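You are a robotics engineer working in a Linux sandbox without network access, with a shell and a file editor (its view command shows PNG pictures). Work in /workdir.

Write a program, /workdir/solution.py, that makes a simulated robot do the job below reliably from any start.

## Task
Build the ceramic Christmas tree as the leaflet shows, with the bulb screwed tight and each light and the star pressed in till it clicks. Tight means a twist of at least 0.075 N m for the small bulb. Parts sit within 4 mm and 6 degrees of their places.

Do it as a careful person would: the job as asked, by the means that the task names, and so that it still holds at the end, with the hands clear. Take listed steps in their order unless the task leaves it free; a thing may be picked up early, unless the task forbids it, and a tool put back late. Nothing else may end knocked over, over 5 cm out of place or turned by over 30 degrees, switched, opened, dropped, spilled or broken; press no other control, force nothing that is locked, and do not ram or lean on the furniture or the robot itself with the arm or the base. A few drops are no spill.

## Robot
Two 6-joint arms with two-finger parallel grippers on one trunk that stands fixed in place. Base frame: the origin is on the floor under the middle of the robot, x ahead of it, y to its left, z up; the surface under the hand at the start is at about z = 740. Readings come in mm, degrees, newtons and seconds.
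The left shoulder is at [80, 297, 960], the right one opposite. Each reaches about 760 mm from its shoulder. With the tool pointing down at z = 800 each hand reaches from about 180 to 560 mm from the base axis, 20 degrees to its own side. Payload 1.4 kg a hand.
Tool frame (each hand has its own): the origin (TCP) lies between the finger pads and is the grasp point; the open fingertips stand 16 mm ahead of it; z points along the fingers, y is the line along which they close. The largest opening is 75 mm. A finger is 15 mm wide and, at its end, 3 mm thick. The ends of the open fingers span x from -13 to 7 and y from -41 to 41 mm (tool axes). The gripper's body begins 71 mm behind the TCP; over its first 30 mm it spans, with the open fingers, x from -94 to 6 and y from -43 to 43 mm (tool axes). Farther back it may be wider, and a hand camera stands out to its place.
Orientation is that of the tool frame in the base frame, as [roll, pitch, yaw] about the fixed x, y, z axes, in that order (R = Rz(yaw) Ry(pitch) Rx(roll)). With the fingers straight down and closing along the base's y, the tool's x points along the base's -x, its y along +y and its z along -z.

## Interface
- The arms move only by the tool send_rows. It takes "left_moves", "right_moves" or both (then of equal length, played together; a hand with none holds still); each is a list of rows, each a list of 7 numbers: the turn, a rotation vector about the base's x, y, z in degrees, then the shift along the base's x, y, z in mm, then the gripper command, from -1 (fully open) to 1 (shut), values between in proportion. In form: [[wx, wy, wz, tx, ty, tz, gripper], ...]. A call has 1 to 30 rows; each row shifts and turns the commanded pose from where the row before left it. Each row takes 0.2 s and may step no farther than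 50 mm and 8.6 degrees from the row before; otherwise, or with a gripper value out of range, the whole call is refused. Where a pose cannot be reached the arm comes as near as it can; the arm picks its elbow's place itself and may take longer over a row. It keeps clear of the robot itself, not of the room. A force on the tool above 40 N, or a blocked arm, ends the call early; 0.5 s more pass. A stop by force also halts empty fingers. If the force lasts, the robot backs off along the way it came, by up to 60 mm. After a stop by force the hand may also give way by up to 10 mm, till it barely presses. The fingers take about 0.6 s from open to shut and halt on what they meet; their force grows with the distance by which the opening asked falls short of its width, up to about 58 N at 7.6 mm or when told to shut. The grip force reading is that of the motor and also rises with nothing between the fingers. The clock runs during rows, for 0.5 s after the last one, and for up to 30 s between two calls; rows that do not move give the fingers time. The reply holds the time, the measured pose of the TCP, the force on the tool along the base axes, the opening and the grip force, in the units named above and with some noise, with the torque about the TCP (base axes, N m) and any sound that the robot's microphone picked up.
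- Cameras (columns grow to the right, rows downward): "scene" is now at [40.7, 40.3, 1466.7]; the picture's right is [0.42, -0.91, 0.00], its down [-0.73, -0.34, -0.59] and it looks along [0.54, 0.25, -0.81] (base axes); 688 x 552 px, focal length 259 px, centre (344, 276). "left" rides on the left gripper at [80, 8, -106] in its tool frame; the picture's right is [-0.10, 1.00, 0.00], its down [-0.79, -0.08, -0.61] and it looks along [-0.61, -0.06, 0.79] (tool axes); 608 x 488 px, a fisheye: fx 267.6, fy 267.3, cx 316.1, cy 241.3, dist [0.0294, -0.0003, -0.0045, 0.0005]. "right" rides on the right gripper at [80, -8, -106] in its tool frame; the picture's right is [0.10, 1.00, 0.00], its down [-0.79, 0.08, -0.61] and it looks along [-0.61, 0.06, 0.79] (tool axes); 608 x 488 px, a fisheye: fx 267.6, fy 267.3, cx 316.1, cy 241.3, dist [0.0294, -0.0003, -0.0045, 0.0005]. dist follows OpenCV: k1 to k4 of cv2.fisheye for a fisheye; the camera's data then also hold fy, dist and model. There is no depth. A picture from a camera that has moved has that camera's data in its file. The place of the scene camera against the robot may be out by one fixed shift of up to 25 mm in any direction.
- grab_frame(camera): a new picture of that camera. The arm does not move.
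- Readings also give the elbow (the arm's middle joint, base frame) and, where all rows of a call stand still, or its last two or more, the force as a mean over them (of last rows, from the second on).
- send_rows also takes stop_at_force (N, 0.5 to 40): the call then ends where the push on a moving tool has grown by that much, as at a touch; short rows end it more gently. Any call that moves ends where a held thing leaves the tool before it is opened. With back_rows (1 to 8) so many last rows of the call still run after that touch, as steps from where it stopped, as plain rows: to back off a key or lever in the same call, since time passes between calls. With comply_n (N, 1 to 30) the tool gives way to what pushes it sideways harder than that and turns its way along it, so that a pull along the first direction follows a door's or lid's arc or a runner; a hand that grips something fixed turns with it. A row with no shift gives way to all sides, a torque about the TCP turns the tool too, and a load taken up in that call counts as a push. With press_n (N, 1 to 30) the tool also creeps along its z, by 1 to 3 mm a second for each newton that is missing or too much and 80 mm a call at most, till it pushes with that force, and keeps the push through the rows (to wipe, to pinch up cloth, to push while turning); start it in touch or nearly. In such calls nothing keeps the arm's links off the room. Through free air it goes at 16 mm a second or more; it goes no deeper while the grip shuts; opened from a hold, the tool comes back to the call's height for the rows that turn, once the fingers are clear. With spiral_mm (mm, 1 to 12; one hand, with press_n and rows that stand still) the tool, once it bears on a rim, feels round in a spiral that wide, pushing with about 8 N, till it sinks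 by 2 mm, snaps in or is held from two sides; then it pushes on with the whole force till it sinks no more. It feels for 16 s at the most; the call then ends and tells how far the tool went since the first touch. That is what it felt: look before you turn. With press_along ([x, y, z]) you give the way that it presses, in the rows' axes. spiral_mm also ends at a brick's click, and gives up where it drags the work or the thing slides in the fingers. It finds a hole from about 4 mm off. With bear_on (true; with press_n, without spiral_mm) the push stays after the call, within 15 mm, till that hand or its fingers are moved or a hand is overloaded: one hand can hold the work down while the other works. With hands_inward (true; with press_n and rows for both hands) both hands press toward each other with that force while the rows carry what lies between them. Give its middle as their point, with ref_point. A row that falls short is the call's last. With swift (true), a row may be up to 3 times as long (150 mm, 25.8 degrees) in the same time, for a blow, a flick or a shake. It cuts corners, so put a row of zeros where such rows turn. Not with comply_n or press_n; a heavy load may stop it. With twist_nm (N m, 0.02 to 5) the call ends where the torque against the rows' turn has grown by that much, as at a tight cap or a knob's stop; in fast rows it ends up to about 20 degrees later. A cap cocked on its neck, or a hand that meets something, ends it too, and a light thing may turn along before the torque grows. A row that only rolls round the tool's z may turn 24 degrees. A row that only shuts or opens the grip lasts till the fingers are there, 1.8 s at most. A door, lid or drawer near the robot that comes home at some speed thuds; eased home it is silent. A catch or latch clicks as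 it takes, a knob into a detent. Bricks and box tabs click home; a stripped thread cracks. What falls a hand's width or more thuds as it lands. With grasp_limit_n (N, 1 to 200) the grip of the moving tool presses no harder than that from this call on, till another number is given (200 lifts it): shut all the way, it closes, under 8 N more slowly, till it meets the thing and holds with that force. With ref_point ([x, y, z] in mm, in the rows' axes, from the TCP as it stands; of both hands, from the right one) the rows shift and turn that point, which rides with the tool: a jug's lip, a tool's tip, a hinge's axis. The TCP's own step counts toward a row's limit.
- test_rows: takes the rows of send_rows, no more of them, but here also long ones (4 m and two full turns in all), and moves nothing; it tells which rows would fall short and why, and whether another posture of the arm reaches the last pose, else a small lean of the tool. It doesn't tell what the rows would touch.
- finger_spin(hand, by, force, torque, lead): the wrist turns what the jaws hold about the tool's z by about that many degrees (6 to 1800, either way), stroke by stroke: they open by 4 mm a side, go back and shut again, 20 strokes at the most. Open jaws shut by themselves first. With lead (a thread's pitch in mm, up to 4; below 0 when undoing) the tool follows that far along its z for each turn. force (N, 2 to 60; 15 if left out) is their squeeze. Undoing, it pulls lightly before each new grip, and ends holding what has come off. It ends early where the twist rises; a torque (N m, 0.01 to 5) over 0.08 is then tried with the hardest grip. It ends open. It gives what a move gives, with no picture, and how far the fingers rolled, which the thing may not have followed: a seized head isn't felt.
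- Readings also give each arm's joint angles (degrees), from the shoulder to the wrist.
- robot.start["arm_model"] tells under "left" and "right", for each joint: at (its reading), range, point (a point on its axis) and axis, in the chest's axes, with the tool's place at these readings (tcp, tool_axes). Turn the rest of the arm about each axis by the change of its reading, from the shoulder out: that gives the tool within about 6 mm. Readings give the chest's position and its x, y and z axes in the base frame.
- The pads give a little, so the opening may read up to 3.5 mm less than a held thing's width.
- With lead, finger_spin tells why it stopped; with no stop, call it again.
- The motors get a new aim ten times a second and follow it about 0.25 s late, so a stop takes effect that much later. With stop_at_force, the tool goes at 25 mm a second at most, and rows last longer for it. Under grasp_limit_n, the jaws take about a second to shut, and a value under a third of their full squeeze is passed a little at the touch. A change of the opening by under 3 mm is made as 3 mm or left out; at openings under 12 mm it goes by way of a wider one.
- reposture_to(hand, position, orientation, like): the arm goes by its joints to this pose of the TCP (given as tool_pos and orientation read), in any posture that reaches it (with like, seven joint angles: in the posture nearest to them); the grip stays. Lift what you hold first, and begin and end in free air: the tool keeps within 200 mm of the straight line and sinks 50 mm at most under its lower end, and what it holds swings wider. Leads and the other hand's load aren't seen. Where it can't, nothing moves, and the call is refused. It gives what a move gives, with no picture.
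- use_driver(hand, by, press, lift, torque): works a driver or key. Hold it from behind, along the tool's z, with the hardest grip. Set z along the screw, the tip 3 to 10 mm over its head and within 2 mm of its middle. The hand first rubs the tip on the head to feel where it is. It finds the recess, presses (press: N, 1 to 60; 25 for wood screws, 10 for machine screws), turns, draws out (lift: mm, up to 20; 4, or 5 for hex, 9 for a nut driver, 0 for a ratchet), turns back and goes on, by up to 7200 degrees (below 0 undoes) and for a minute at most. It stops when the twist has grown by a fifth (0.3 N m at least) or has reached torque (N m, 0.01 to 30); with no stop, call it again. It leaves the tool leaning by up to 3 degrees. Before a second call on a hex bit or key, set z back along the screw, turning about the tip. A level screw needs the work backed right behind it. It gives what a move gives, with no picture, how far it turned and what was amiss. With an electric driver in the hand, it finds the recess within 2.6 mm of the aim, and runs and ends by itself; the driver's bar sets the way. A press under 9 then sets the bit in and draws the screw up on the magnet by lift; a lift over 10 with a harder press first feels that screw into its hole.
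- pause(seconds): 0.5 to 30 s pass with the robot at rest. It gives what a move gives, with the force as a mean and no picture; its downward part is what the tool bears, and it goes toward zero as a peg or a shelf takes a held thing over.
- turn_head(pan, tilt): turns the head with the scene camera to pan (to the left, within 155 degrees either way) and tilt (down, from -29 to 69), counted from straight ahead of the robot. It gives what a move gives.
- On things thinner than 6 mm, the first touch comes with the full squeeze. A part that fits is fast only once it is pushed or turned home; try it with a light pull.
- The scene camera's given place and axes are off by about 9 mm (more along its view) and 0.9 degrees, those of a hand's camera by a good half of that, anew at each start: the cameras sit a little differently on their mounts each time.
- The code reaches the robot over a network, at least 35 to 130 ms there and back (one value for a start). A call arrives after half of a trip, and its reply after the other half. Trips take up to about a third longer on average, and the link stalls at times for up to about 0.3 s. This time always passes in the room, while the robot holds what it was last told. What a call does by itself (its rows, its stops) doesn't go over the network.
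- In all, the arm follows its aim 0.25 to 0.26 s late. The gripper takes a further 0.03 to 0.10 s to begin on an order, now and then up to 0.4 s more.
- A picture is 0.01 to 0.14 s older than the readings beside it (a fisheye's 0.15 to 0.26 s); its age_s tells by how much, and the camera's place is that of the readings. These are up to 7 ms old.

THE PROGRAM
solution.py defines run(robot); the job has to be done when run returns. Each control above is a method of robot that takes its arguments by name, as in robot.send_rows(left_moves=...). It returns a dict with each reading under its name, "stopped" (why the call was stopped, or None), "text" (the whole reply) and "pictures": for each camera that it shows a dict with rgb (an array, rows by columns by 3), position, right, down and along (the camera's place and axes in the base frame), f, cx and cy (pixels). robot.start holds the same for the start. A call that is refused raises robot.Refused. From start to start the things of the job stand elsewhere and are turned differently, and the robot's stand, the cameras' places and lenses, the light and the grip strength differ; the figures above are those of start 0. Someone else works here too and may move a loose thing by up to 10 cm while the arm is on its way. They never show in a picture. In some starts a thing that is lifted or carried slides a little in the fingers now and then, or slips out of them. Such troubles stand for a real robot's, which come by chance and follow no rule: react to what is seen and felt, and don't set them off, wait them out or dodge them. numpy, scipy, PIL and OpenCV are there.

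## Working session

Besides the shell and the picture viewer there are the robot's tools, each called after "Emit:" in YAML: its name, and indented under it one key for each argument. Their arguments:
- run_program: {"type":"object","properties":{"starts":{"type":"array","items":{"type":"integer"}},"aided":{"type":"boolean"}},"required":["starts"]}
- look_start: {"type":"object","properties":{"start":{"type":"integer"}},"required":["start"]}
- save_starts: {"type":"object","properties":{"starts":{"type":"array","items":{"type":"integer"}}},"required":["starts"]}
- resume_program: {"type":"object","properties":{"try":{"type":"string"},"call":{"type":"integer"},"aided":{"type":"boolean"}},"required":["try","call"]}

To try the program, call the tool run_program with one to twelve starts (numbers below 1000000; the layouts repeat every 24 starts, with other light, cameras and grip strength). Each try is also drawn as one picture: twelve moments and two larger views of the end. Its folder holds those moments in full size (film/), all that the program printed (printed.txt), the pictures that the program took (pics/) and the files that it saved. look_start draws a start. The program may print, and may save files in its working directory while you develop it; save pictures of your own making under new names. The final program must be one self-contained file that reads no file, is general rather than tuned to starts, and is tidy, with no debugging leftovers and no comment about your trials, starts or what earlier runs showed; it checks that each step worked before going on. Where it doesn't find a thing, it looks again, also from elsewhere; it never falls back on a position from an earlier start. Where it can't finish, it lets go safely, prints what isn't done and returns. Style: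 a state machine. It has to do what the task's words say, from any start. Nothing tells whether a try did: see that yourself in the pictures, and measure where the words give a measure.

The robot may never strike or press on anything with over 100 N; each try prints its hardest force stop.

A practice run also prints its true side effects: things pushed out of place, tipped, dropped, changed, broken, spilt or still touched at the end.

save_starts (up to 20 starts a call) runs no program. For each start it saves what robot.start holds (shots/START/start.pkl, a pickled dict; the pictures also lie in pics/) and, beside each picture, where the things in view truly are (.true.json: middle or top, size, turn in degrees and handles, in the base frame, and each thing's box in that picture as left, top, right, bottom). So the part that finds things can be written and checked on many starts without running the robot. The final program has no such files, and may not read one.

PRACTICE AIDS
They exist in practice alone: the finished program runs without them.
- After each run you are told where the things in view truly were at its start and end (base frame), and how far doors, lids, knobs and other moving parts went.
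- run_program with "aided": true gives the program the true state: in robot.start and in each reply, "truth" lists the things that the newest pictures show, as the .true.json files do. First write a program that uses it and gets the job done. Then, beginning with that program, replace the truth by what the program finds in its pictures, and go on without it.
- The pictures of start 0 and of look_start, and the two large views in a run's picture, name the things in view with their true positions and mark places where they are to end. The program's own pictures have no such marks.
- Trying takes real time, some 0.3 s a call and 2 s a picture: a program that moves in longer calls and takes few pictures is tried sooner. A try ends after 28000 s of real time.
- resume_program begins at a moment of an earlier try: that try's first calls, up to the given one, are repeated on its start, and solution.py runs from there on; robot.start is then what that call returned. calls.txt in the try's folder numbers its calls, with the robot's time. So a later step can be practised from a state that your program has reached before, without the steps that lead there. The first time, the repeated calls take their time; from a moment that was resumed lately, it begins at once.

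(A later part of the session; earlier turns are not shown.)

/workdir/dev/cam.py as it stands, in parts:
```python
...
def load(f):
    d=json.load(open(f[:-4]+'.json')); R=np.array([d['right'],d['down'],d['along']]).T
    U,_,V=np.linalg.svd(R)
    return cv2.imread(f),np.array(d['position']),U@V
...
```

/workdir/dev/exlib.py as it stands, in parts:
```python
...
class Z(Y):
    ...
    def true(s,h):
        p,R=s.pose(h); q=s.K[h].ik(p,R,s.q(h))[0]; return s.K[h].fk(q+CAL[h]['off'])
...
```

View /tmp/a.png

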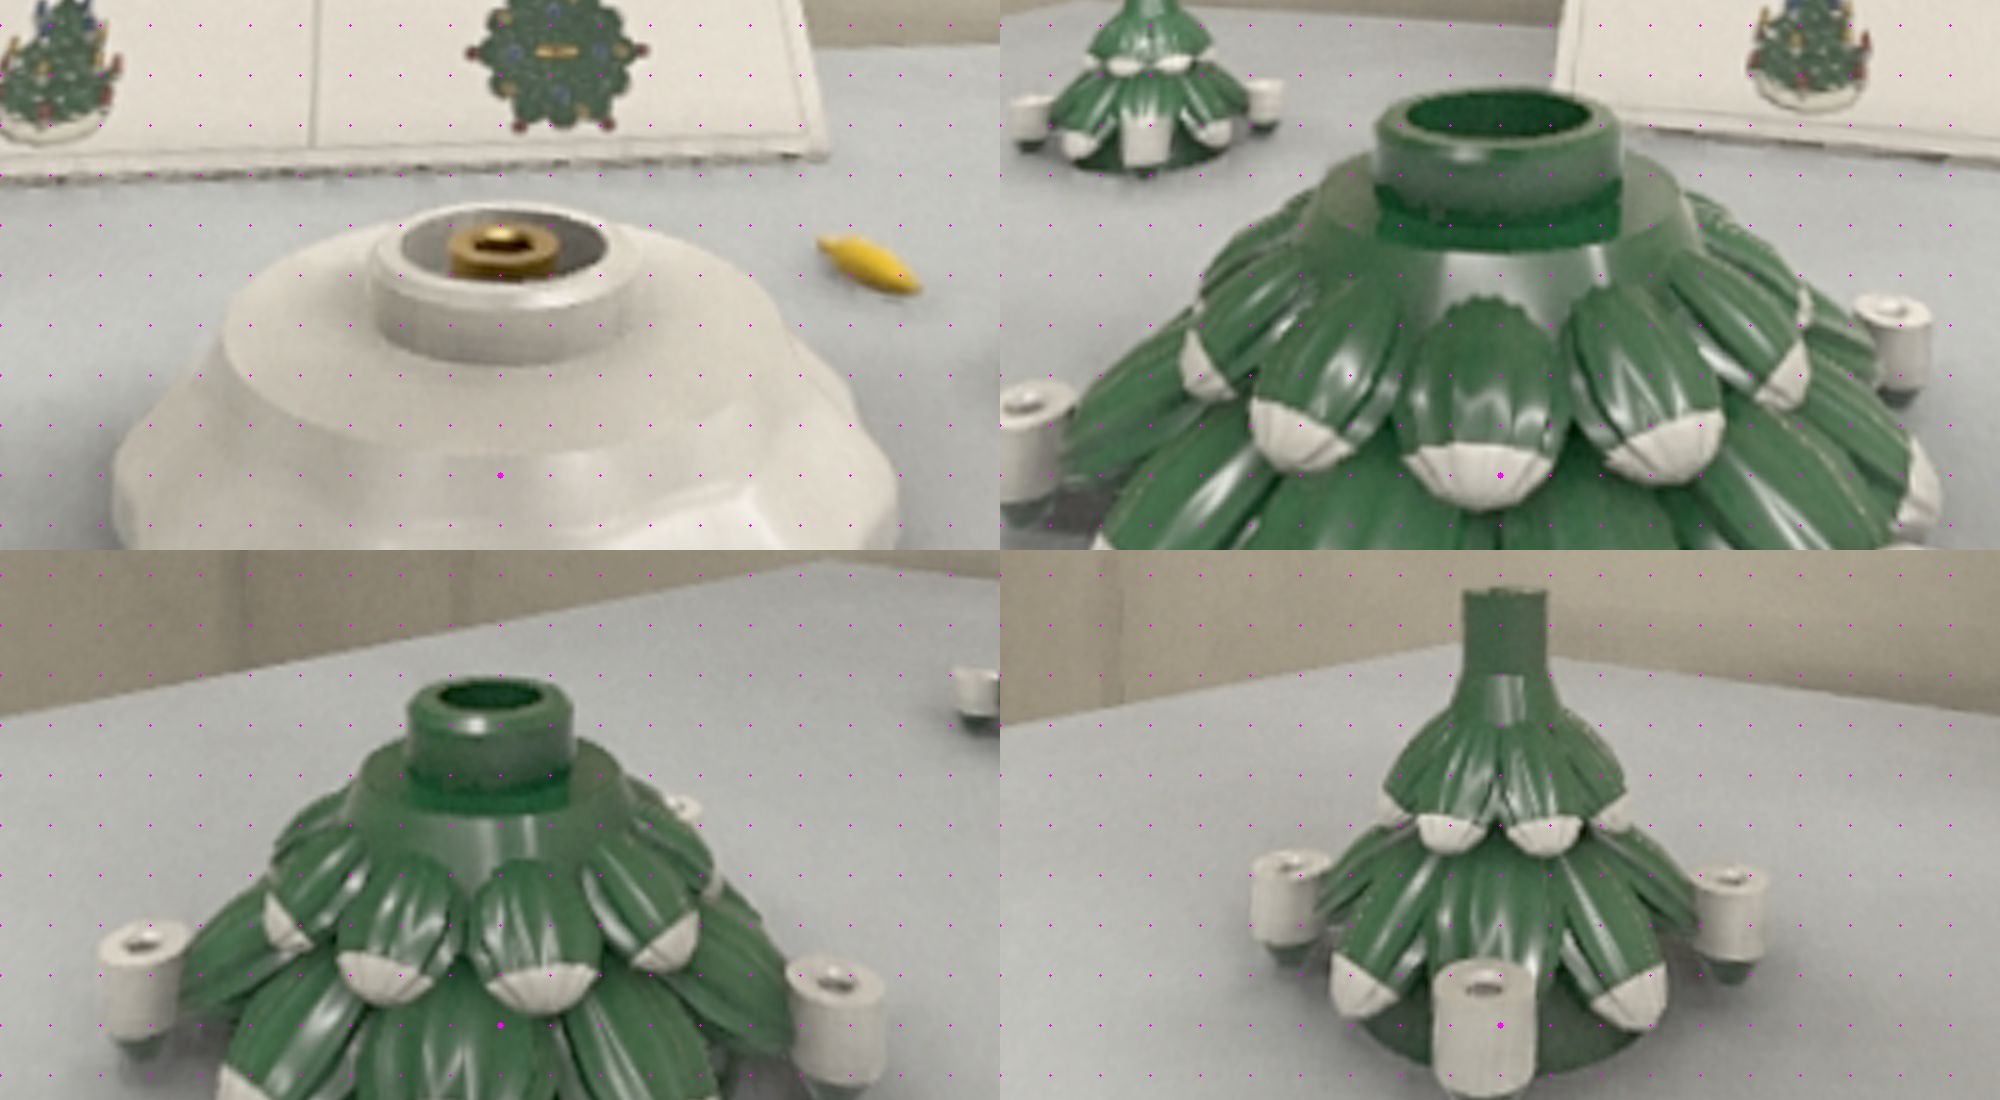

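```bash
cd /workdir && ls dev dev/src runs && cat dev/build.sh && cat dev/src/10_geometry.py dev/src/20_arm.py
```

```text
dev:
build.sh
calib1.py
calib2.py
calib3.py
calib4.py
calib5.py
cam.py
exlib.py
kin.py
lib.py
mont.py
src
truecam.py
vis.py

dev/src:
10_geometry.py
20_arm.py

runs:
002_start1
004_start0
006_start0
006_start24
007_start0
#!/bin/bash
# build.sh [experiment.py]
cd /workdir; cat dev/src/*.py "$@" > solution.py; python3 -m py_compile solution.py
import cv2
import numpy as np
from scipy.spatial.transform import Rotation

# ---------------------------------------------------------------- geometry

UP = np.array([0.0, 0.0, 1.0])
TABLE = 740.0


def turn(vector):
    """Rotation matrix of a rotation vector in degrees."""
    return cv2.Rodrigues(np.radians(np.asarray(vector, float)))[0]


def turn_of(matrix):
    """Rotation vector, in degrees, of a rotation matrix."""
    return Rotation.from_matrix(matrix).as_rotvec(degrees=True)


def unit(v):
    v = np.asarray(v, float)
    return v / np.linalg.norm(v, axis=-1, keepdims=True)


def cross(a, b):
    return np.array([a[1] * b[2] - a[2] * b[1], a[2] * b[0] - a[0] * b[2], a[0] * b[1] - a[1] * b[0]])


def heading(degrees):
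    return np.array([np.cos(np.radians(degrees)), np.sin(np.radians(degrees)), 0.0])


def bearing(v):
    return float(np.degrees(np.arctan2(v[1], v[0])))


def wrap(angle, period=360.0):
    return (angle + period / 2) % period - period / 2


def angle_between(a, b):
    return float(np.degrees(np.arccos(np.clip(unit(a) @ unit(b), -1, 1))))


def frame_along(axis):
    """Some rotation whose z is the given axis."""
    axis = unit(axis)
    x = unit(cross(np.eye(3)[np.argmin(np.abs(axis))], axis))
    return np.array([x, cross(axis, x), axis]).T


def attitude(yaw, pitch=0.0, roll=0.0):
    """Tool rotation: fingers down, leaned toward the heading yaw by pitch, the camera trailing."""
    return turn([0, 0, yaw]) @ turn([0, -pitch, 0]) @ turn([roll, 0, 0]) @ np.diag([-1.0, 1.0, -1.0])


def least_squares(residual, x, step, rounds=12):
    """Levenberg-Marquardt with forward differences of the given steps."""
    x, step = np.array(x, float), np.array(step, float)
    r, damping = residual(x), 1e-3
    for _ in range(rounds):
        jac = np.array([residual(x + e) - r for e in np.diag(step)]).T
        normal, gradient = jac.T @ jac, jac.T @ r
        for _ in range(6):
            move = -np.linalg.solve(normal + np.diag(damping * np.diag(normal) + 1e-9), gradient)
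            trial = residual(x + move * step)
            if trial @ trial < r @ r:
                damping /= 5
                break
            damping *= 10
        else:
            break
        x, r = x + move * step, trial
        if np.abs(move).max() < 0.2:
            break
    return x, r


# ---------------------------------------------------------------- arms

JOINTS = [0, 1, 3, 4, 5, 6]
DEAD_BAND = np.array([0.08, 0.2, 0.25, 0.55, 0.5, 0.55])
PLAY = np.array([0.07, 0.0, 0.0, 0.03, 0.09, 0.08])
SAG = np.array([0.0, 0.045, 0.0, 0.42, 1.1, 0.0])
# Calibration: joint offsets, camera shift and turn on its mount, shift and lean of the arm's foot.
USUAL = {"left": [-0.15, 0.85, -0.3, -3.85, -0.6, 0, 0, 0, 0, 0, 0, 0, -16, 1.7, 0.9, 0.1, -1.3],
         "right": [0.4, 0.15, 0.1, -1.6, 1.6, 0, 0, 0, 0, 0, 0, 0, -6.4, 1.9, -1.0, 0, -1.1]}
SPREAD = np.array([0.5, 0.5, 0.5, 1, 1, 1, 5, 5, 5, 1.5, 1.5, 1.5, 4, 3, 3, 0.4, 0.5])


class Arm:
    """Kinematics of one arm, both as its motors read it and as it truly stands."""

    def __init__(self, name, start):
        self.name, self.side = name, 1 if name == "left" else -1
        model, chest = start["arm_model"][name], np.array(start["chest position"], float)
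        self.home = np.array(model["at"], float)[JOINTS]
        self.limits = np.array(model["range"], float)[JOINTS]
        self.points = np.array(model["point"], float)[JOINTS] + chest
        self.axes = unit(np.array(model["axis"], float)[JOINTS])
        self.tcp = np.array(model["tcp"], float) + chest
        self.tool = Rotation.from_matrix(np.array(model["tool_axes"]).T).as_matrix()
        self.foot = self.points[0]
        self.calibration = np.array(USUAL[name], float)
        self.q, self.drift, self.grip = self.home.copy(), np.zeros(6), -1.0
        self.read(start)
        self.aim = self.q.copy()
        position, rotation = self.forward(self.q)
        picture = start["pictures"][name]
        self.lens_at = rotation.T @ (np.array(picture["position"]) - position)
        self.lens_axes = rotation.T @ picture_axes(picture)

    def chain(self, q):
        rotation, shift, points, axes = np.eye(3), np.zeros(3), [], []
        for point, axis, angle in zip(self.points, self.axes, q - self.home):
            points.append(rotation @ point + shift)
            axes.append(rotation @ axis)
            step = turn(axis * angle)
            shift = shift + rotation @ (point - step @ point)
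            rotation = rotation @ step
        return rotation @ self.tcp + shift, rotation @ self.tool, np.array(points), np.array(axes)

    def forward(self, q):
        return self.chain(q)[:2]

    def inverse(self, position, rotation, q):
        """Joint angles near q for a pose as read, and what is left of the error."""
        q, weight = np.array(q, float), np.array([1, 1, 1, 4, 4, 4.0])
        for _ in range(30):
            at, facing, points, axes = self.chain(q)
            miss = cv2.Rodrigues(rotation @ facing.T)[0][:, 0]
            error = np.r_[position - at, np.degrees(miss)] * weight
            if np.abs(error).max() < 0.01:
                break
            jac = np.vstack([np.radians(np.cross(axes, at - points).T), axes.T]) * weight[:, None]
            step = np.linalg.solve(jac.T @ jac + 0.01 * np.eye(6), jac.T @ error)
            q = np.clip(q + step * min(1, 20 / np.abs(step).max()), *self.limits.T)
        return q, np.linalg.norm(error)

    def read(self, reply):
        self.force = np.array(reply[self.name + "_ft_force"], float)
        self.torque = np.array(reply[self.name + "_wrist_torque"], float)
        self.gap = float(reply[self.name + "_finger_gap"])
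        rotation = Rotation.from_euler("xyz", reply[self.name + "_orientation"], degrees=True).as_matrix()
        rough = np.array(reply[self.name + "_joint angles"], float)[JOINTS]
        self.note(self.inverse(np.array(reply[self.name + "_tool_pos"], float), rotation, rough)[0])

    def note(self, q):
        """Take new joint angles, and from their change the side on which each joint's play lies."""
        change = q - self.q
        self.drift = np.clip(self.drift + np.where(np.abs(change) > 0.08, change, 0) / 0.12, -1, 1)
        self.q = q

    def bend(self, q, drift):
        """How far the links lie from the motors under their own weight and by their play."""
        at, facing, points, axes = self.chain(q)
        centres = np.vstack([(points[1:5] + points[2:6]) / 2, at + facing @ [-38, 0, -105]])
        weights = np.array([1.2, 0.9, 0.45, 0.4, 0.7]) * 9.81e-3
        torque = np.zeros(6)
        for i in (1, 3, 4):
            lever = weights[i - 1:] @ (centres[i - 1:] - points[i])
            torque[i] = axes[i] @ cross(UP, lever)
        return SAG * torque - PLAY * drift

    def true_pose(self, bent, calibration):
        position, rotation = self.forward(bent + calibration[:6])
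        lean = turn([calibration[15], calibration[16], 0])
        return self.foot + lean @ (position - self.foot) + calibration[12:15], lean @ rotation

    def pose(self, q=None):
        """True pose of the tool, now or at the given motor angles."""
        drift = self.drift if q is None else 0.0
        q = self.q if q is None else q
        return self.true_pose(q + self.bend(q, drift), self.calibration)

    def mount(self, calibration=None):
        """True place and axes of the camera in the tool frame."""
        c = self.calibration if calibration is None else calibration
        return self.lens_at + c[6:9], turn(c[9:12]) @ self.lens_axes

    def solve(self, position, rotation, seed=None):
        """Motor angles for a true pose, or None where it lies out of reach."""
        c = self.calibration
        lean = turn([c[15], c[16], 0]).T
        position = self.foot + lean @ (np.asarray(position, float) - c[12:15] - self.foot)
        bent, error = self.inverse(position, lean @ rotation, self.q if seed is None else seed)
        q = bent - c[:6]
        q = q - self.bend(q, 0.0)
        if error > 0.3 or np.any(q < self.limits[:, 0] + 1.5) or np.any(q > self.limits[:, 1] - 1.5):
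            return None
        return q


def picture_axes(picture):
    return Rotation.from_matrix(np.array([picture["right"], picture["down"], picture["along"]]).T).as_matrix()
```

```bash
cd /workdir && cat dev/lib.py dev/vis.py dev/cam.py dev/mont.py && cat solution.py | tail -120
```

```text
import glob,pickle,json,os,sys
exec(compile(''.join(open(f).read() for f in sorted(glob.glob('/workdir/dev/src/*.py'))),'/tmp/all.py','exec'))
open('/tmp/all.py','w').write(''.join(open(f).read() for f in sorted(glob.glob('/workdir/dev/src/*.py'))))
np.set_printoptions(precision=2,suppress=True,linewidth=170)
CAL0={'left':[-0.22,0.84,-0.24,-3.9,-0.55,-0.45,0.97,0.64,0.39,-0.63,-0.07,-0.81,-16.36,1.22,0.88,0.07,-1.37],'right':[0.41,0.12,0.08,-1.53,1.58,-1.09,2.38,-1.28,-10.33,-0.41,-0.26,1.34,-7.46,2.03,-1.23,0.03,-1.17]}
def start(i): return pickle.load(open(f'/workdir/shots/{i}/start.pkl','rb'))
import numpy as np, cv2
from cam import proj, unproj
def lathe(*parts,n=20):
    a=np.arange(n)*2*np.pi/n; k=1/np.cos(np.pi/n)**0.5
    return [np.array([(r*k*np.cos(t),r*k*np.sin(t),s) for s,r in p for t in a]) for p in parts]
LIGHT=lathe([(-20,2.0),(-19.3,2.45),(-8,2.45)],[(-8.5,5.6),(-6,5.85),(3,5.85),(6,5.45),(9,4.85),(12,4.15),(15,3.05),(18,1.7),(20,0.5)])
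def frame(a):
    x=np.cross([0.3,0.1,1.],a); x=x/np.linalg.norm(x) if np.linalg.norm(x)>1e-3 else np.array([1.,0,0]); return np.array([x,np.cross(a,x),a]).T
def sdf(px,pieces):
    out=None
    for u in pieces:
        H=u[cv2.convexHull(u.astype(np.float32),returnPoints=False)[:,0]]
        e=np.roll(H,-1,0)-H; n=np.c_[e[:,1],-e[:,0]]/(np.hypot(*e.T)[:,None]+1e-9)
        d=(px@n.T-(n*H).sum(1)).max(1); out=d if out is None else np.minimum(out,d)
    return out
def balance(rgb):
    f=rgb.astype(np.float32); s=f[20:200:3,120:500:3].reshape(-1,3); m=s.mean(1)
    g=s[(m>90)&(m<245)&(np.ptp(s,axis=1)<0.22*m)]
    w=np.median(g,0) if len(g)>200 else np.ones(3)
    return f*(w.mean()/w).astype(np.float32)
def colour(f,name):
    r,g,b=f[...,0],f[...,1],f[...,2]
    if name=='red': c=r-g; B=(r>1.9*g)&(r>1.8*b)&(c>25)&(g<1.5*b+12)
    if name=='blue': c=b-r; B=(b>1.7*r)&(b>1.3*g)&(c>25)
    if name=='yellow': c=0.5*(r+g)-b; B=(g>2.15*b)&(r>g*1.05)&(r<1.75*g)&(c>40)
    return c,B
def soft(c,B):
    B=B.astype(np.uint8); k=np.ones((3,3),np.uint8)
    I=cv2.erode(B,k); O=1-cv2.dilate(B,k,iterations=2); G=lambda a:cv2.GaussianBlur(a.astype(np.float32),(0,0),2.0)
    wi=I+0.05*B; fg=G(c*wi)/(G(wi)+1e-6); bg=G(c*O)/(G(O)+1e-6)
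    return np.where(I>0,1,np.where(O>0,0,np.clip((c-bg)/np.maximum(fg-bg,5),0,1)))
def lm(res,x,step,n=12,tol=0.02):
    x=np.array(x,float); step=np.array(step,float); r=res(x); lam=1e-3
    for _ in range(n):
        Jm=np.array([(res(x+s*e)-r) for s,e in zip(step,np.eye(len(x)))]).T; H=Jm.T@Jm; g=Jm.T@r
        for _ in range(5):
            d=-np.linalg.solve(H+lam*np.diag(np.diag(H))+1e-9*np.eye(len(x)),g); r2=res(x+d*step)
            if r2@r2<r@r: lam/=5; break
            lam*=10
        else: break
        x,r=x+d*step,r2
        if np.abs(d).max()<tol*10: break
    return x,r
def blobs(f,name,lo=25):
    c,B=colour(f,name); B=cv2.morphologyEx(B.astype(np.uint8),cv2.MORPH_CLOSE,np.ones((3,3),np.uint8))
    for k in cv2.findContours(B,cv2.RETR_EXTERNAL,cv2.CHAIN_APPROX_NONE)[0]:
        x,y,w,h=cv2.boundingRect(k)
        if cv2.contourArea(k)<lo or x<7 or y<7 or x+w>600 or y+h>480: continue
        M=np.zeros((h+12,w+12),np.uint8); cv2.drawContours(M,[k-[x-6,y-6]],-1,1,-1)
        m=soft(c[y-6:y+h+6,x-6:x+w+6],M); yy,xx=np.nonzero(cv2.dilate(M,np.ones((9,9),np.uint8)))
        yield np.c_[xx+x-6,yy+y-6].astype(float),m[yy,xx]
def fit_lying(px,m,p,R,z=746):
    d=unproj(px[m>0.5])@R.T; P=(p+d*((z-p[2])/d[:,2])[:,None])[:,:2]; c=P.mean(0); v=np.linalg.eigh(np.cov(P.T))[1][:,1]; a=np.arctan2(v[1],v[0])
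    def res(x):
        A=frame(np.array([np.cos(x[2]),np.sin(x[2]),0])); o=np.r_[x[:2],z]-p
        return 1/(1+np.exp(np.clip((sdf(px,[proj((Q@A.T+o)@R) for Q in LIGHT])-x[3])/0.55,-30,30)))-m
    o=[lm(res,[*c,a+k,0],[.05,.05,.003,.03]) for k in (0,np.pi)]; o.sort(key=lambda t:t[1]@t[1])
    return o[0][0],[(r@r)/np.sqrt(m.sum()) for x,r in o]
import numpy as np, cv2, json
F=np.array([267.6,267.3]); C=np.array([316.1,241.3]); D=np.array([0.0294,-0.0003,-0.0045,0.0005])
def proj(P):
    P=np.asarray(P,float); r=np.hypot(P[...,0],P[...,1]); t=np.arctan2(r,P[...,2]); t2=t*t
    d=t*(1+t2*(D[0]+t2*(D[1]+t2*(D[2]+t2*D[3]))))
    return P[...,:2]*(d/np.maximum(r,1e-9))[...,None]*F+C
def unproj(u):
    m=(np.asarray(u,float)-C)/F; d=np.linalg.norm(m,axis=-1); t=d.copy()
    for _ in range(6):
        t2=t*t; t=d/(1+t2*(D[0]+t2*(D[1]+t2*(D[2]+t2*D[3]))))
    s=np.sin(t)/np.maximum(d,1e-9)
    return np.concatenate([m*s[...,None],np.cos(t)[...,None]],-1)
def load(f):
    d=json.load(open(f[:-4]+'.json')); R=np.array([d['right'],d['down'],d['along']]).T
    U,_,V=np.linalg.svd(R)
    return cv2.imread(f),np.array(d['position']),U@V
def view(im,Rc,axis,up,fov,n=600):
    z=axis/np.linalg.norm(axis); x=np.cross(z,up); x/=np.linalg.norm(x); y=np.cross(z,x)
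    g=np.tan(np.radians(fov/2))*np.linspace(-1,1,n); X,Y=np.meshgrid(g,g)
    u=proj((X[...,None]*x+Y[...,None]*y+z)@Rc).astype(np.float32)
    return cv2.remap(im,u[...,0],u[...,1],cv2.INTER_CUBIC)
def plane(u,p,R,z):
    d=unproj(u)@R.T; return p+d*((z-p[2])/d[...,2])[...,None]
def holes(im):
    f=im.astype(np.float32); r=cv2.GaussianBlur(f[...,2],(0,0),0.8)
    k=cv2.getStructuringElement(cv2.MORPH_ELLIPSE,(17,17))
    bg=cv2.morphologyEx(cv2.GaussianBlur(f,(0,0),0.8),cv2.MORPH_CLOSE,k)
    wood=(bg[...,2]>1.45*bg[...,0])&(bg[...,2]>1.08*bg[...,1])&(bg[...,2]<1.6*bg[...,1])&(bg[...,2]<3.2*bg[...,0])&(bg[...,2]>70)
    d=1-r/np.maximum(bg[...,2],1)
    n,lab,st,ce=cv2.connectedComponentsWithStats((d>0.33).astype(np.uint8))
    out=[]
    for i in range(1,n):
        x,y,w,h,a=st[i]
        if a<3 or a>200 or max(w,h)>20 or x<5 or y<5: continue
        sl=np.s_[y-4:y+h+4,x-4:x+w+4]
        if wood[sl].mean()<0.97: continue
        W=np.clip(d[sl]-0.2,0,None); yy,xx=np.mgrid[0:W.shape[0],0:W.shape[1]]
        out.append(((W*xx).sum()/W.sum()+x-4,(W*yy).sum()/W.sum()+y-4))
    return np.array(out).reshape(-1,2)
import sys,cv2,numpy as np
# usage: mont.py out cols scale rot(0/1) [crop=x0,y0,x1,y1] files...
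out,cols,sc,rot=sys.argv[1],int(sys.argv[2]),float(sys.argv[3]),int(sys.argv[4]); fs=sys.argv[5:]
crop=None
if fs[0].startswith('crop='): crop=[int(v) for v in fs[0][5:].split(',')]; fs=fs[1:]
ims=[]
for f in fs:
    im=cv2.imread(f)
    if crop: im=im[crop[1]:crop[3],crop[0]:crop[2]]
    if rot: im=im[::-1,::-1]
    im=cv2.resize(im,None,fx=sc,fy=sc,interpolation=cv2.INTER_CUBIC if sc>1 else cv2.INTER_AREA)
    cv2.putText(im,f.split('/')[-1][:-4],(4,14),0,0.5,(255,0,255),1); ims.append(im)
h=max(i.shape[0] for i in ims); w=max(i.shape[1] for i in ims)
W=np.zeros((h*((len(ims)+cols-1)//cols),w*cols,3),np.uint8)
for k,i in enumerate(ims): W[k//cols*h:k//cols*h+i.shape[0],k%cols*w:k%cols*w+i.shape[1]]=i
cv2.imwrite(out,W)
        s.pt=np.array(m['point'])[J]@C.T+c; s.ax=np.array(m['axis'])[J]@C.T; s.ax/=np.linalg.norm(s.ax,axis=1)[:,None]
        s.p0=C@np.array(m['tcp'])+c; s.R0=Rot.from_matrix(C@np.array(m['tool_axes']).T).as_matrix()
    def chain(s,q):
        R=np.eye(3); t=np.zeros(3); P=[];A=[]
        for i in range(6):
            P.append(R@s.pt[i]+t); A.append(R@s.ax[i])
            Ri=rod(s.ax[i],np.radians(q[i]-s.at[i])); t=t+R@(s.pt[i]-Ri@s.pt[i]); R=R@Ri
        return R@s.p0+t,R@s.R0,np.array(P),np.array(A)
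    def fk(s,q): return s.chain(q)[:2]
    def jac(s,q):
        p,R,P,A=s.chain(q); return p,R,np.vstack([np.cross(A,p-P).T*np.pi/180,A.T])
    def ik(s,p,R,q0,n=40):
        q=np.array(q0,float); W=np.array([1,1,1,4,4,4.])
        for _ in range(n):
            p1,R1,Jm=s.jac(q); e=np.r_[p-p1,Rot.from_matrix(R@R1.T).as_rotvec(degrees=True)]*W
            if np.abs(e).max()<1e-3: break
            Jm=Jm*W[:,None]; dq=np.linalg.solve(Jm.T@Jm+1e-2*np.eye(6),Jm.T@e); dq*=min(1,20/np.abs(dq).max())
            q=np.clip(q+dq,s.rng[:,0],s.rng[:,1])
        return q,np.linalg.norm(e)
import numpy as np, pickle, time
from scipy.spatial.transform import Rotation as Rot
def rpy(o): return Rot.from_euler('xyz',o,degrees=True).as_matrix()
def rv(v): return Rot.from_rotvec(np.radians(v)).as_matrix()
DOWN=np.diag([-1.,1.,-1.])
def tool(yaw=0,pitch=0,roll=0):
    return rv([0,0,yaw])@rv([0,-pitch,0])@rv([roll,0,0])@DOWN
class X:
    def __init__(s,robot):
        s.r=robot; s.last=robot.start; s.g={'left':-1,'right':-1}; s.log=[]; s.n=0
    def pose(s,h): return np.array(s.last[h+'_tool_pos'],float), rpy(s.last[h+'_orientation'])
    def rec(s,tag,r):
        s.last={**s.last,**r}; s.log.append((tag,{k:v for k,v in r.items() if k!='pictures'},{c:{a:b for a,b in p.items() if a!='rgb'} for c,p in (r.get('pictures') or {}).items()}))
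        return r
    def rows(s,h,p,R,step=30,ang=6):
        p0,R0=s.pose(h); d=np.array(p)-p0; w=Rot.from_matrix(R@R0.T).as_rotvec(degrees=True)
        n=int(max(1,np.ceil(np.linalg.norm(d)/step),np.ceil(np.linalg.norm(w)/ang)))
        return [[*map(float,w/n),*map(float,d/n),s.g[h]]]*n
    def send(s,h,rows,**k):
        for i in range(0,len(rows),30):
            r=s.rec('send',s.r.send_rows(**{h+'_moves':rows[i:i+30]},**k))
            if r['stopped']: print('STOP',r['stopped']); break
        return r
    def go(s,h,p,R,step=30,ang=6,**k):
        r=s.send(h,s.rows(h,p,R,step,ang),**k)
        p1,R1=s.pose(h)
        print('go',h,np.round(p,1),'err',np.round(p1-p,1),np.round(Rot.from_matrix(R1@R.T).as_rotvec(degrees=True),1),'F',r.get(h+'_ft_force'),'q',r.get(h+'_joint angles'),'t',r['time_s'])
        return r
    def grab(s,c):
        r=s.rec('grab',s.r.grab_frame(camera=c)); return r
    def save(s): pickle.dump(s.log,open('log.pkl','wb'))
class Y(X):
    """tracks the commanded pose"""
    def __init__(s,robot):
        X.__init__(s,robot); s.cmd={h:s.pose(h) for h in ('left','right')}
        s.K={h:Kin(robot.start,h) for h in ('left','right')} if 'arm_model' in robot.start else None
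    def to(s,h,p,R,step=30,ang=6,still=2,quiet=False,**k):
        p0,R0=s.cmd[h]; p=np.array(p,float); d=p-p0; w=Rot.from_matrix(R@R0.T).as_rotvec(degrees=True)
        n=int(max(1,np.ceil(np.linalg.norm(d)/step),np.ceil(np.linalg.norm(w)/ang)))
        rows=[[*map(float,w/n),*map(float,d/n),s.g[h]]]*n+[[0,0,0,0,0,0,s.g[h]]]*still
        r=s.send(h,rows,**k); s.cmd[h]=(p,R)
        s.log[-1][1]['cmd']=(h,p,R)
        p1,R1=s.pose(h)
        if r['stopped']: s.cmd[h]=(p1,R1)
        if not quiet: print('to',h,np.round(p,1),'err',np.round(p1-p,1),np.round(Rot.from_matrix(R1@R.T).as_rotvec(degrees=True),1),'F',r.get(h+'_ft_force'),'q',r.get(h+'_joint angles'),'t',r['time_s'])
        return r
    def q(s,h): return np.array(s.last[h+'_joint angles'])[J]
    def ok(s,h,p,R):
        q,e=s.K[h].ik(np.array(p,float),R,s.q(h)); return e<0.1 and np.all(q>s.K[h].rng[:,0]+3) and np.all(q<s.K[h].rng[:,1]-3) and q[2]>15
CAL={'left':dict(off=[0.6,0.37,0.1,-3.76,-0.6,-0.7],t=[1.6,0.7,1.5],r=[-0.55,-0.1,-0.8]),
     'right':dict(off=[-0.4,0.0,0.42,-1.45,1.8,-1.2],t=[3.4,-1.5,-9.5],r=[-0.45,-0.33,1.4])}
def mount(h):
    sg=1 if h=='left' else -1
    t=np.array([79.8,7.8*sg,-105.6]); z=np.array([-0.6095,-0.0599*sg,0.7905]); z/=np.linalg.norm(z); x=np.cross([0,0,1.],z); x/=np.linalg.norm(x); x*=np.sign(x[1])
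    return t,np.array([x,np.cross(z,x),z]).T
class Z(Y):
    """true poses"""
    def true(s,h):
        p,R=s.pose(h); q=s.K[h].ik(p,R,s.q(h))[0]; return s.K[h].fk(q+CAL[h]['off'])
    def toread(s,h,p,R):
        q,e=s.K[h].ik(np.array(p,float),R,s.q(h)+CAL[h]['off'])
        if e>0.5: print('IK fail',h,np.round(p),e)
        return s.K[h].fk(q-CAL[h]['off'])
    def mv(s,h,p,R,fine=0,**k):
        pr,Rr=s.toread(h,p,R); k.setdefault('quiet',True)
        r=s.to(h,pr,Rr,**k)
        for i in range(fine):
            p1,R1=s.pose(h); e=pr-p1; w=Rot.from_matrix(Rr@R1.T).as_rotvec(degrees=True)
            if np.linalg.norm(e)<0.7 or r['stopped']: break
            r=s.to(h,s.cmd[h][0]+e*0.8,rv(w*0.5)@s.cmd[h][1],quiet=True)
        return r
    def view(s,h,target,dist,yaw,ang,beta=20,roll=0,grab=True):
        R=tool(yaw,ang-37.7+beta,roll); d=rv([0,0,yaw])@np.array([np.sin(np.radians(ang)),0,-np.cos(np.radians(ang))])
        cam=np.array(target)-d*dist; p=cam-R@mount(h)[0]
        s.mv(h,p,R,still=3)
        if grab: s.grab(h)
    def grip(s,h,gap,n=4,**k):
        s.g[h]=float(np.clip(1-gap/37.5,-1,1)); return s.send(h,[[0,0,0,0,0,0,s.g[h]]]*n,**k)
def run(robot):
    x=Z(robot); L,Rr='left','right'
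    x.mv(L,[330,100,950],tool(0,0)); x.grip(L,12)
    T=[340,100,990]
    x.view(Rr,T,260,75,90); x.view(Rr,[330,100,945],205,75,90,25)
    x.mv(L,[330,100,950],tool(-15,0)); x.grab(Rr); x.grab(L)
    x.mv(L,[330,100,950],tool(-100,0)); x.grab(Rr)
    x.grip(L,75); x.grab(Rr)
    x.mv(L,[330,100,950],tool(-15,0)); x.grab(Rr)
    x.view(Rr,T,300,75,90); 
    x.grip(L,0); x.grab(L); x.grip(L,75)
    x.mv(L,[330,300,1000],tool(0,0))
    # bulb, star, light
    x.view(Rr,[274,-16,751],165,50,0,30); x.view(Rr,[274,-16,751],170,50,50,25)
    x.view(Rr,[455,20,790],170,40,50,25); x.view(Rr,[455,20,790],180,10,70,25)
    x.view(Rr,[292,-171,746],150,30,0,35); x.view(Rr,[292,-171,746],160,45,55,25)
    x.mv(Rr,[300,-350,1000],tool(0,0))
    for T in ([464,243,770],[435,441,775],[317,671,775]):
        y0=np.degrees(np.arctan2(T[1]-300,T[0]-60))
        x.view(L,T,200,y0,0,25); x.view(L,T,200,y0,35,25); x.view(L,T,210,y0,65,25)
        x.mv(L,[T[0],T[1],950],tool(y0,30))
    T=[595,642,780]; x.view(L,T,200,32,40,25); x.view(L,T,190,45,70,25);x.view(L,T,200,32,25,35)
    x.save()
```

View /workdir/start0/pics/000_scene.png

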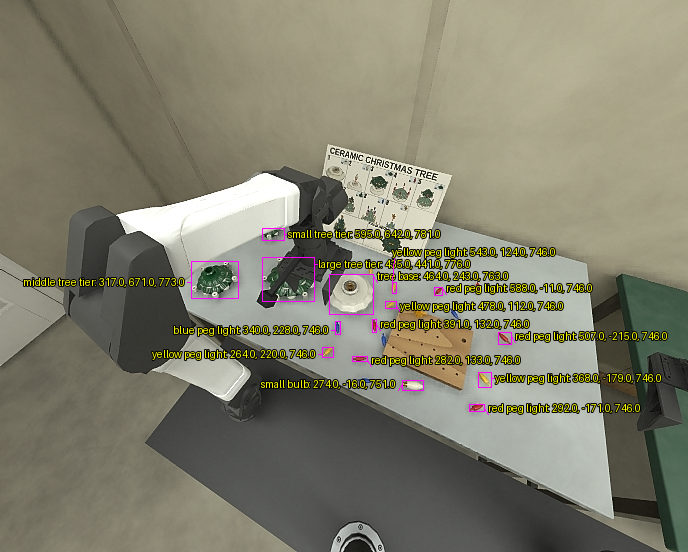

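```bash
cd /workdir && ls runs/007_start0 runs/007_start0/pics | head -80; python3 dev/mont.py /tmp/m.png 3 0.8 0 runs/007_start0/pics/04[4-9]_left.png runs/007_start0/pics/05*_left.png; python3 -c "
import json;d=json.load(open('shots/0/pics/000_scene.true.json'));print(json.dumps(d)[:2500])"
```

```text
runs/007_start0:
calls.txt
film
film.png
log.pkl
pics
printed.txt
solution.py

runs/007_start0/pics:
000_left.json
000_left.png
000_right.json
000_right.png
000_scene.json
000_scene.png
005_right.json
005_right.png
007_right.json
007_right.png
009_right.json
009_right.png
010_left.json
010_left.png
013_right.json
013_right.png
015_right.json
015_right.png
018_right.json
018_right.png
020_right.json
020_right.png
022_left.json
022_left.png
028_right.json
028_right.png
030_right.json
030_right.png
033_right.json
033_right.png
035_right.json
035_right.png
038_right.json
038_right.png
040_right.json
040_right.png
044_left.json
044_left.png
047_left.json
047_left.png
049_left.json
049_left.png
053_left.json
053_left.png
055_left.json
055_left.png
057_left.json
057_left.png
061_left.json
061_left.png
064_left.json
064_left.png
066_left.json
066_left.png
070_left.json
070_left.png
072_left.json
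072_left.png
075_left.json
075_left.png
{"time_s": 0.0, "things": [{"name": "tree base", "centre": [464.0, 243.0, 763.0], "size": [144.0, 144.0, 47.0], "yaw": -87.0, "tilt": 0, "foot_top_z": [740.0, 787.0], "box": [329, 274, 373, 314]}, {"name": "large tree tier", "centre": [435.0, 441.0, 776.0], "size": [192.0, 168.0, 72.0], "yaw": -180.0, "tilt": 0, "foot_top_z": [740.0, 812.0], "box": [262, 257, 314, 301]}, {"name": "middle tree tier", "centre": [317.0, 671.0, 773.0], "size": [135.0, 142.0, 66.0], "yaw": 151.0, "tilt": 0, "foot_top_z": [740.0, 806.0], "box": [191, 261, 238, 298]}, {"name": "small tree tier", "centre": [595.0, 642.0, 781.0], "size": [106.0, 106.0, 82.0], "yaw": -55.0, "tilt": 0, "foot_top_z": [740.0, 822.0], "box": [262, 228, 284, 240]}, {"name": "small bulb", "centre": [274.0, -16.0, 751.0], "size": [22.0, 22.0, 51.0], "yaw": -138.0, "tilt": 94, "foot_top_z": [736.0, 765.0], "box": [402, 380, 423, 390]}, {"name": "red peg light", "centre": [292.0, -171.0, 746.0], "size": [12.0, 12.0, 40.0], "yaw": -46.0, "tilt": 90, "foot_top_z": [740.0, 752.0], "box": [469, 404, 484, 411]}, {"name": "red peg light", "centre": [588.0, -11.0, 746.0], "size": [12.0, 12.0, 40.0], "yaw": -21.0, "tilt": 90, "foot_top_z": [740.0, 752.0], "box": [434, 287, 442, 295]}, {"name": "red peg light", "centre": [282.0, 133.0, 746.0], "size": [12.0, 12.0, 40.0], "yaw": -61.0, "tilt": 90, "foot_top_z": [740.0, 752.0], "box": [352, 356, 367, 361]}, {"name": "red peg light", "centre": [391.0, 132.0, 746.0], "size": [12.0, 12.0, 40.0], "yaw": -155.0, "tilt": 90, "foot_top_z": [740.0, 752.0], "box": [372, 319, 376, 332]}, {"name": "red peg light", "centre": [507.0, -215.0, 746.0], "size": [12.0, 12.0, 40.0], "yaw": 58.0, "tilt": 90, "foot_top_z": [740.0, 752.0], "box": [498, 332, 511, 344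]}, {"name": "yellow peg light", "centre": [264.0, 220.0, 746.0], "size": [12.0, 12.0, 40.0], "yaw": -22.0, "tilt": 90, "foot_top_z": [740.0, 752.0], "box": [322, 347, 333, 357]}, {"name": "yellow peg light", "centre": [577.0, 218.0, 746.0], "size": [12.0, 12.0, 40.0], "yaw": -156.0, "tilt": 90, "foot_top_z": [740.0, 752.0]}, {"name": "yellow peg light", "centre": [478.0, 112.0, 746.0], "size": [12.0, 12.0, 40.0], "yaw": 149.0, "tilt": 90, "foot_top_z": [740.0, 752.0], "box": [385, 301, 396, 308]}, {"name": "yellow peg light", "centre": [368.0, -179.0, 746.0], "size": [12.0, 12.0, 40.0], "yaw": 52.0, "tilt": 90, "foot_top_z": [740.0, 752.0], "box": [478, 372, 491, 387]}, {"name": "yellow peg light", "centre": [543.0, 124.0, 746.0
```

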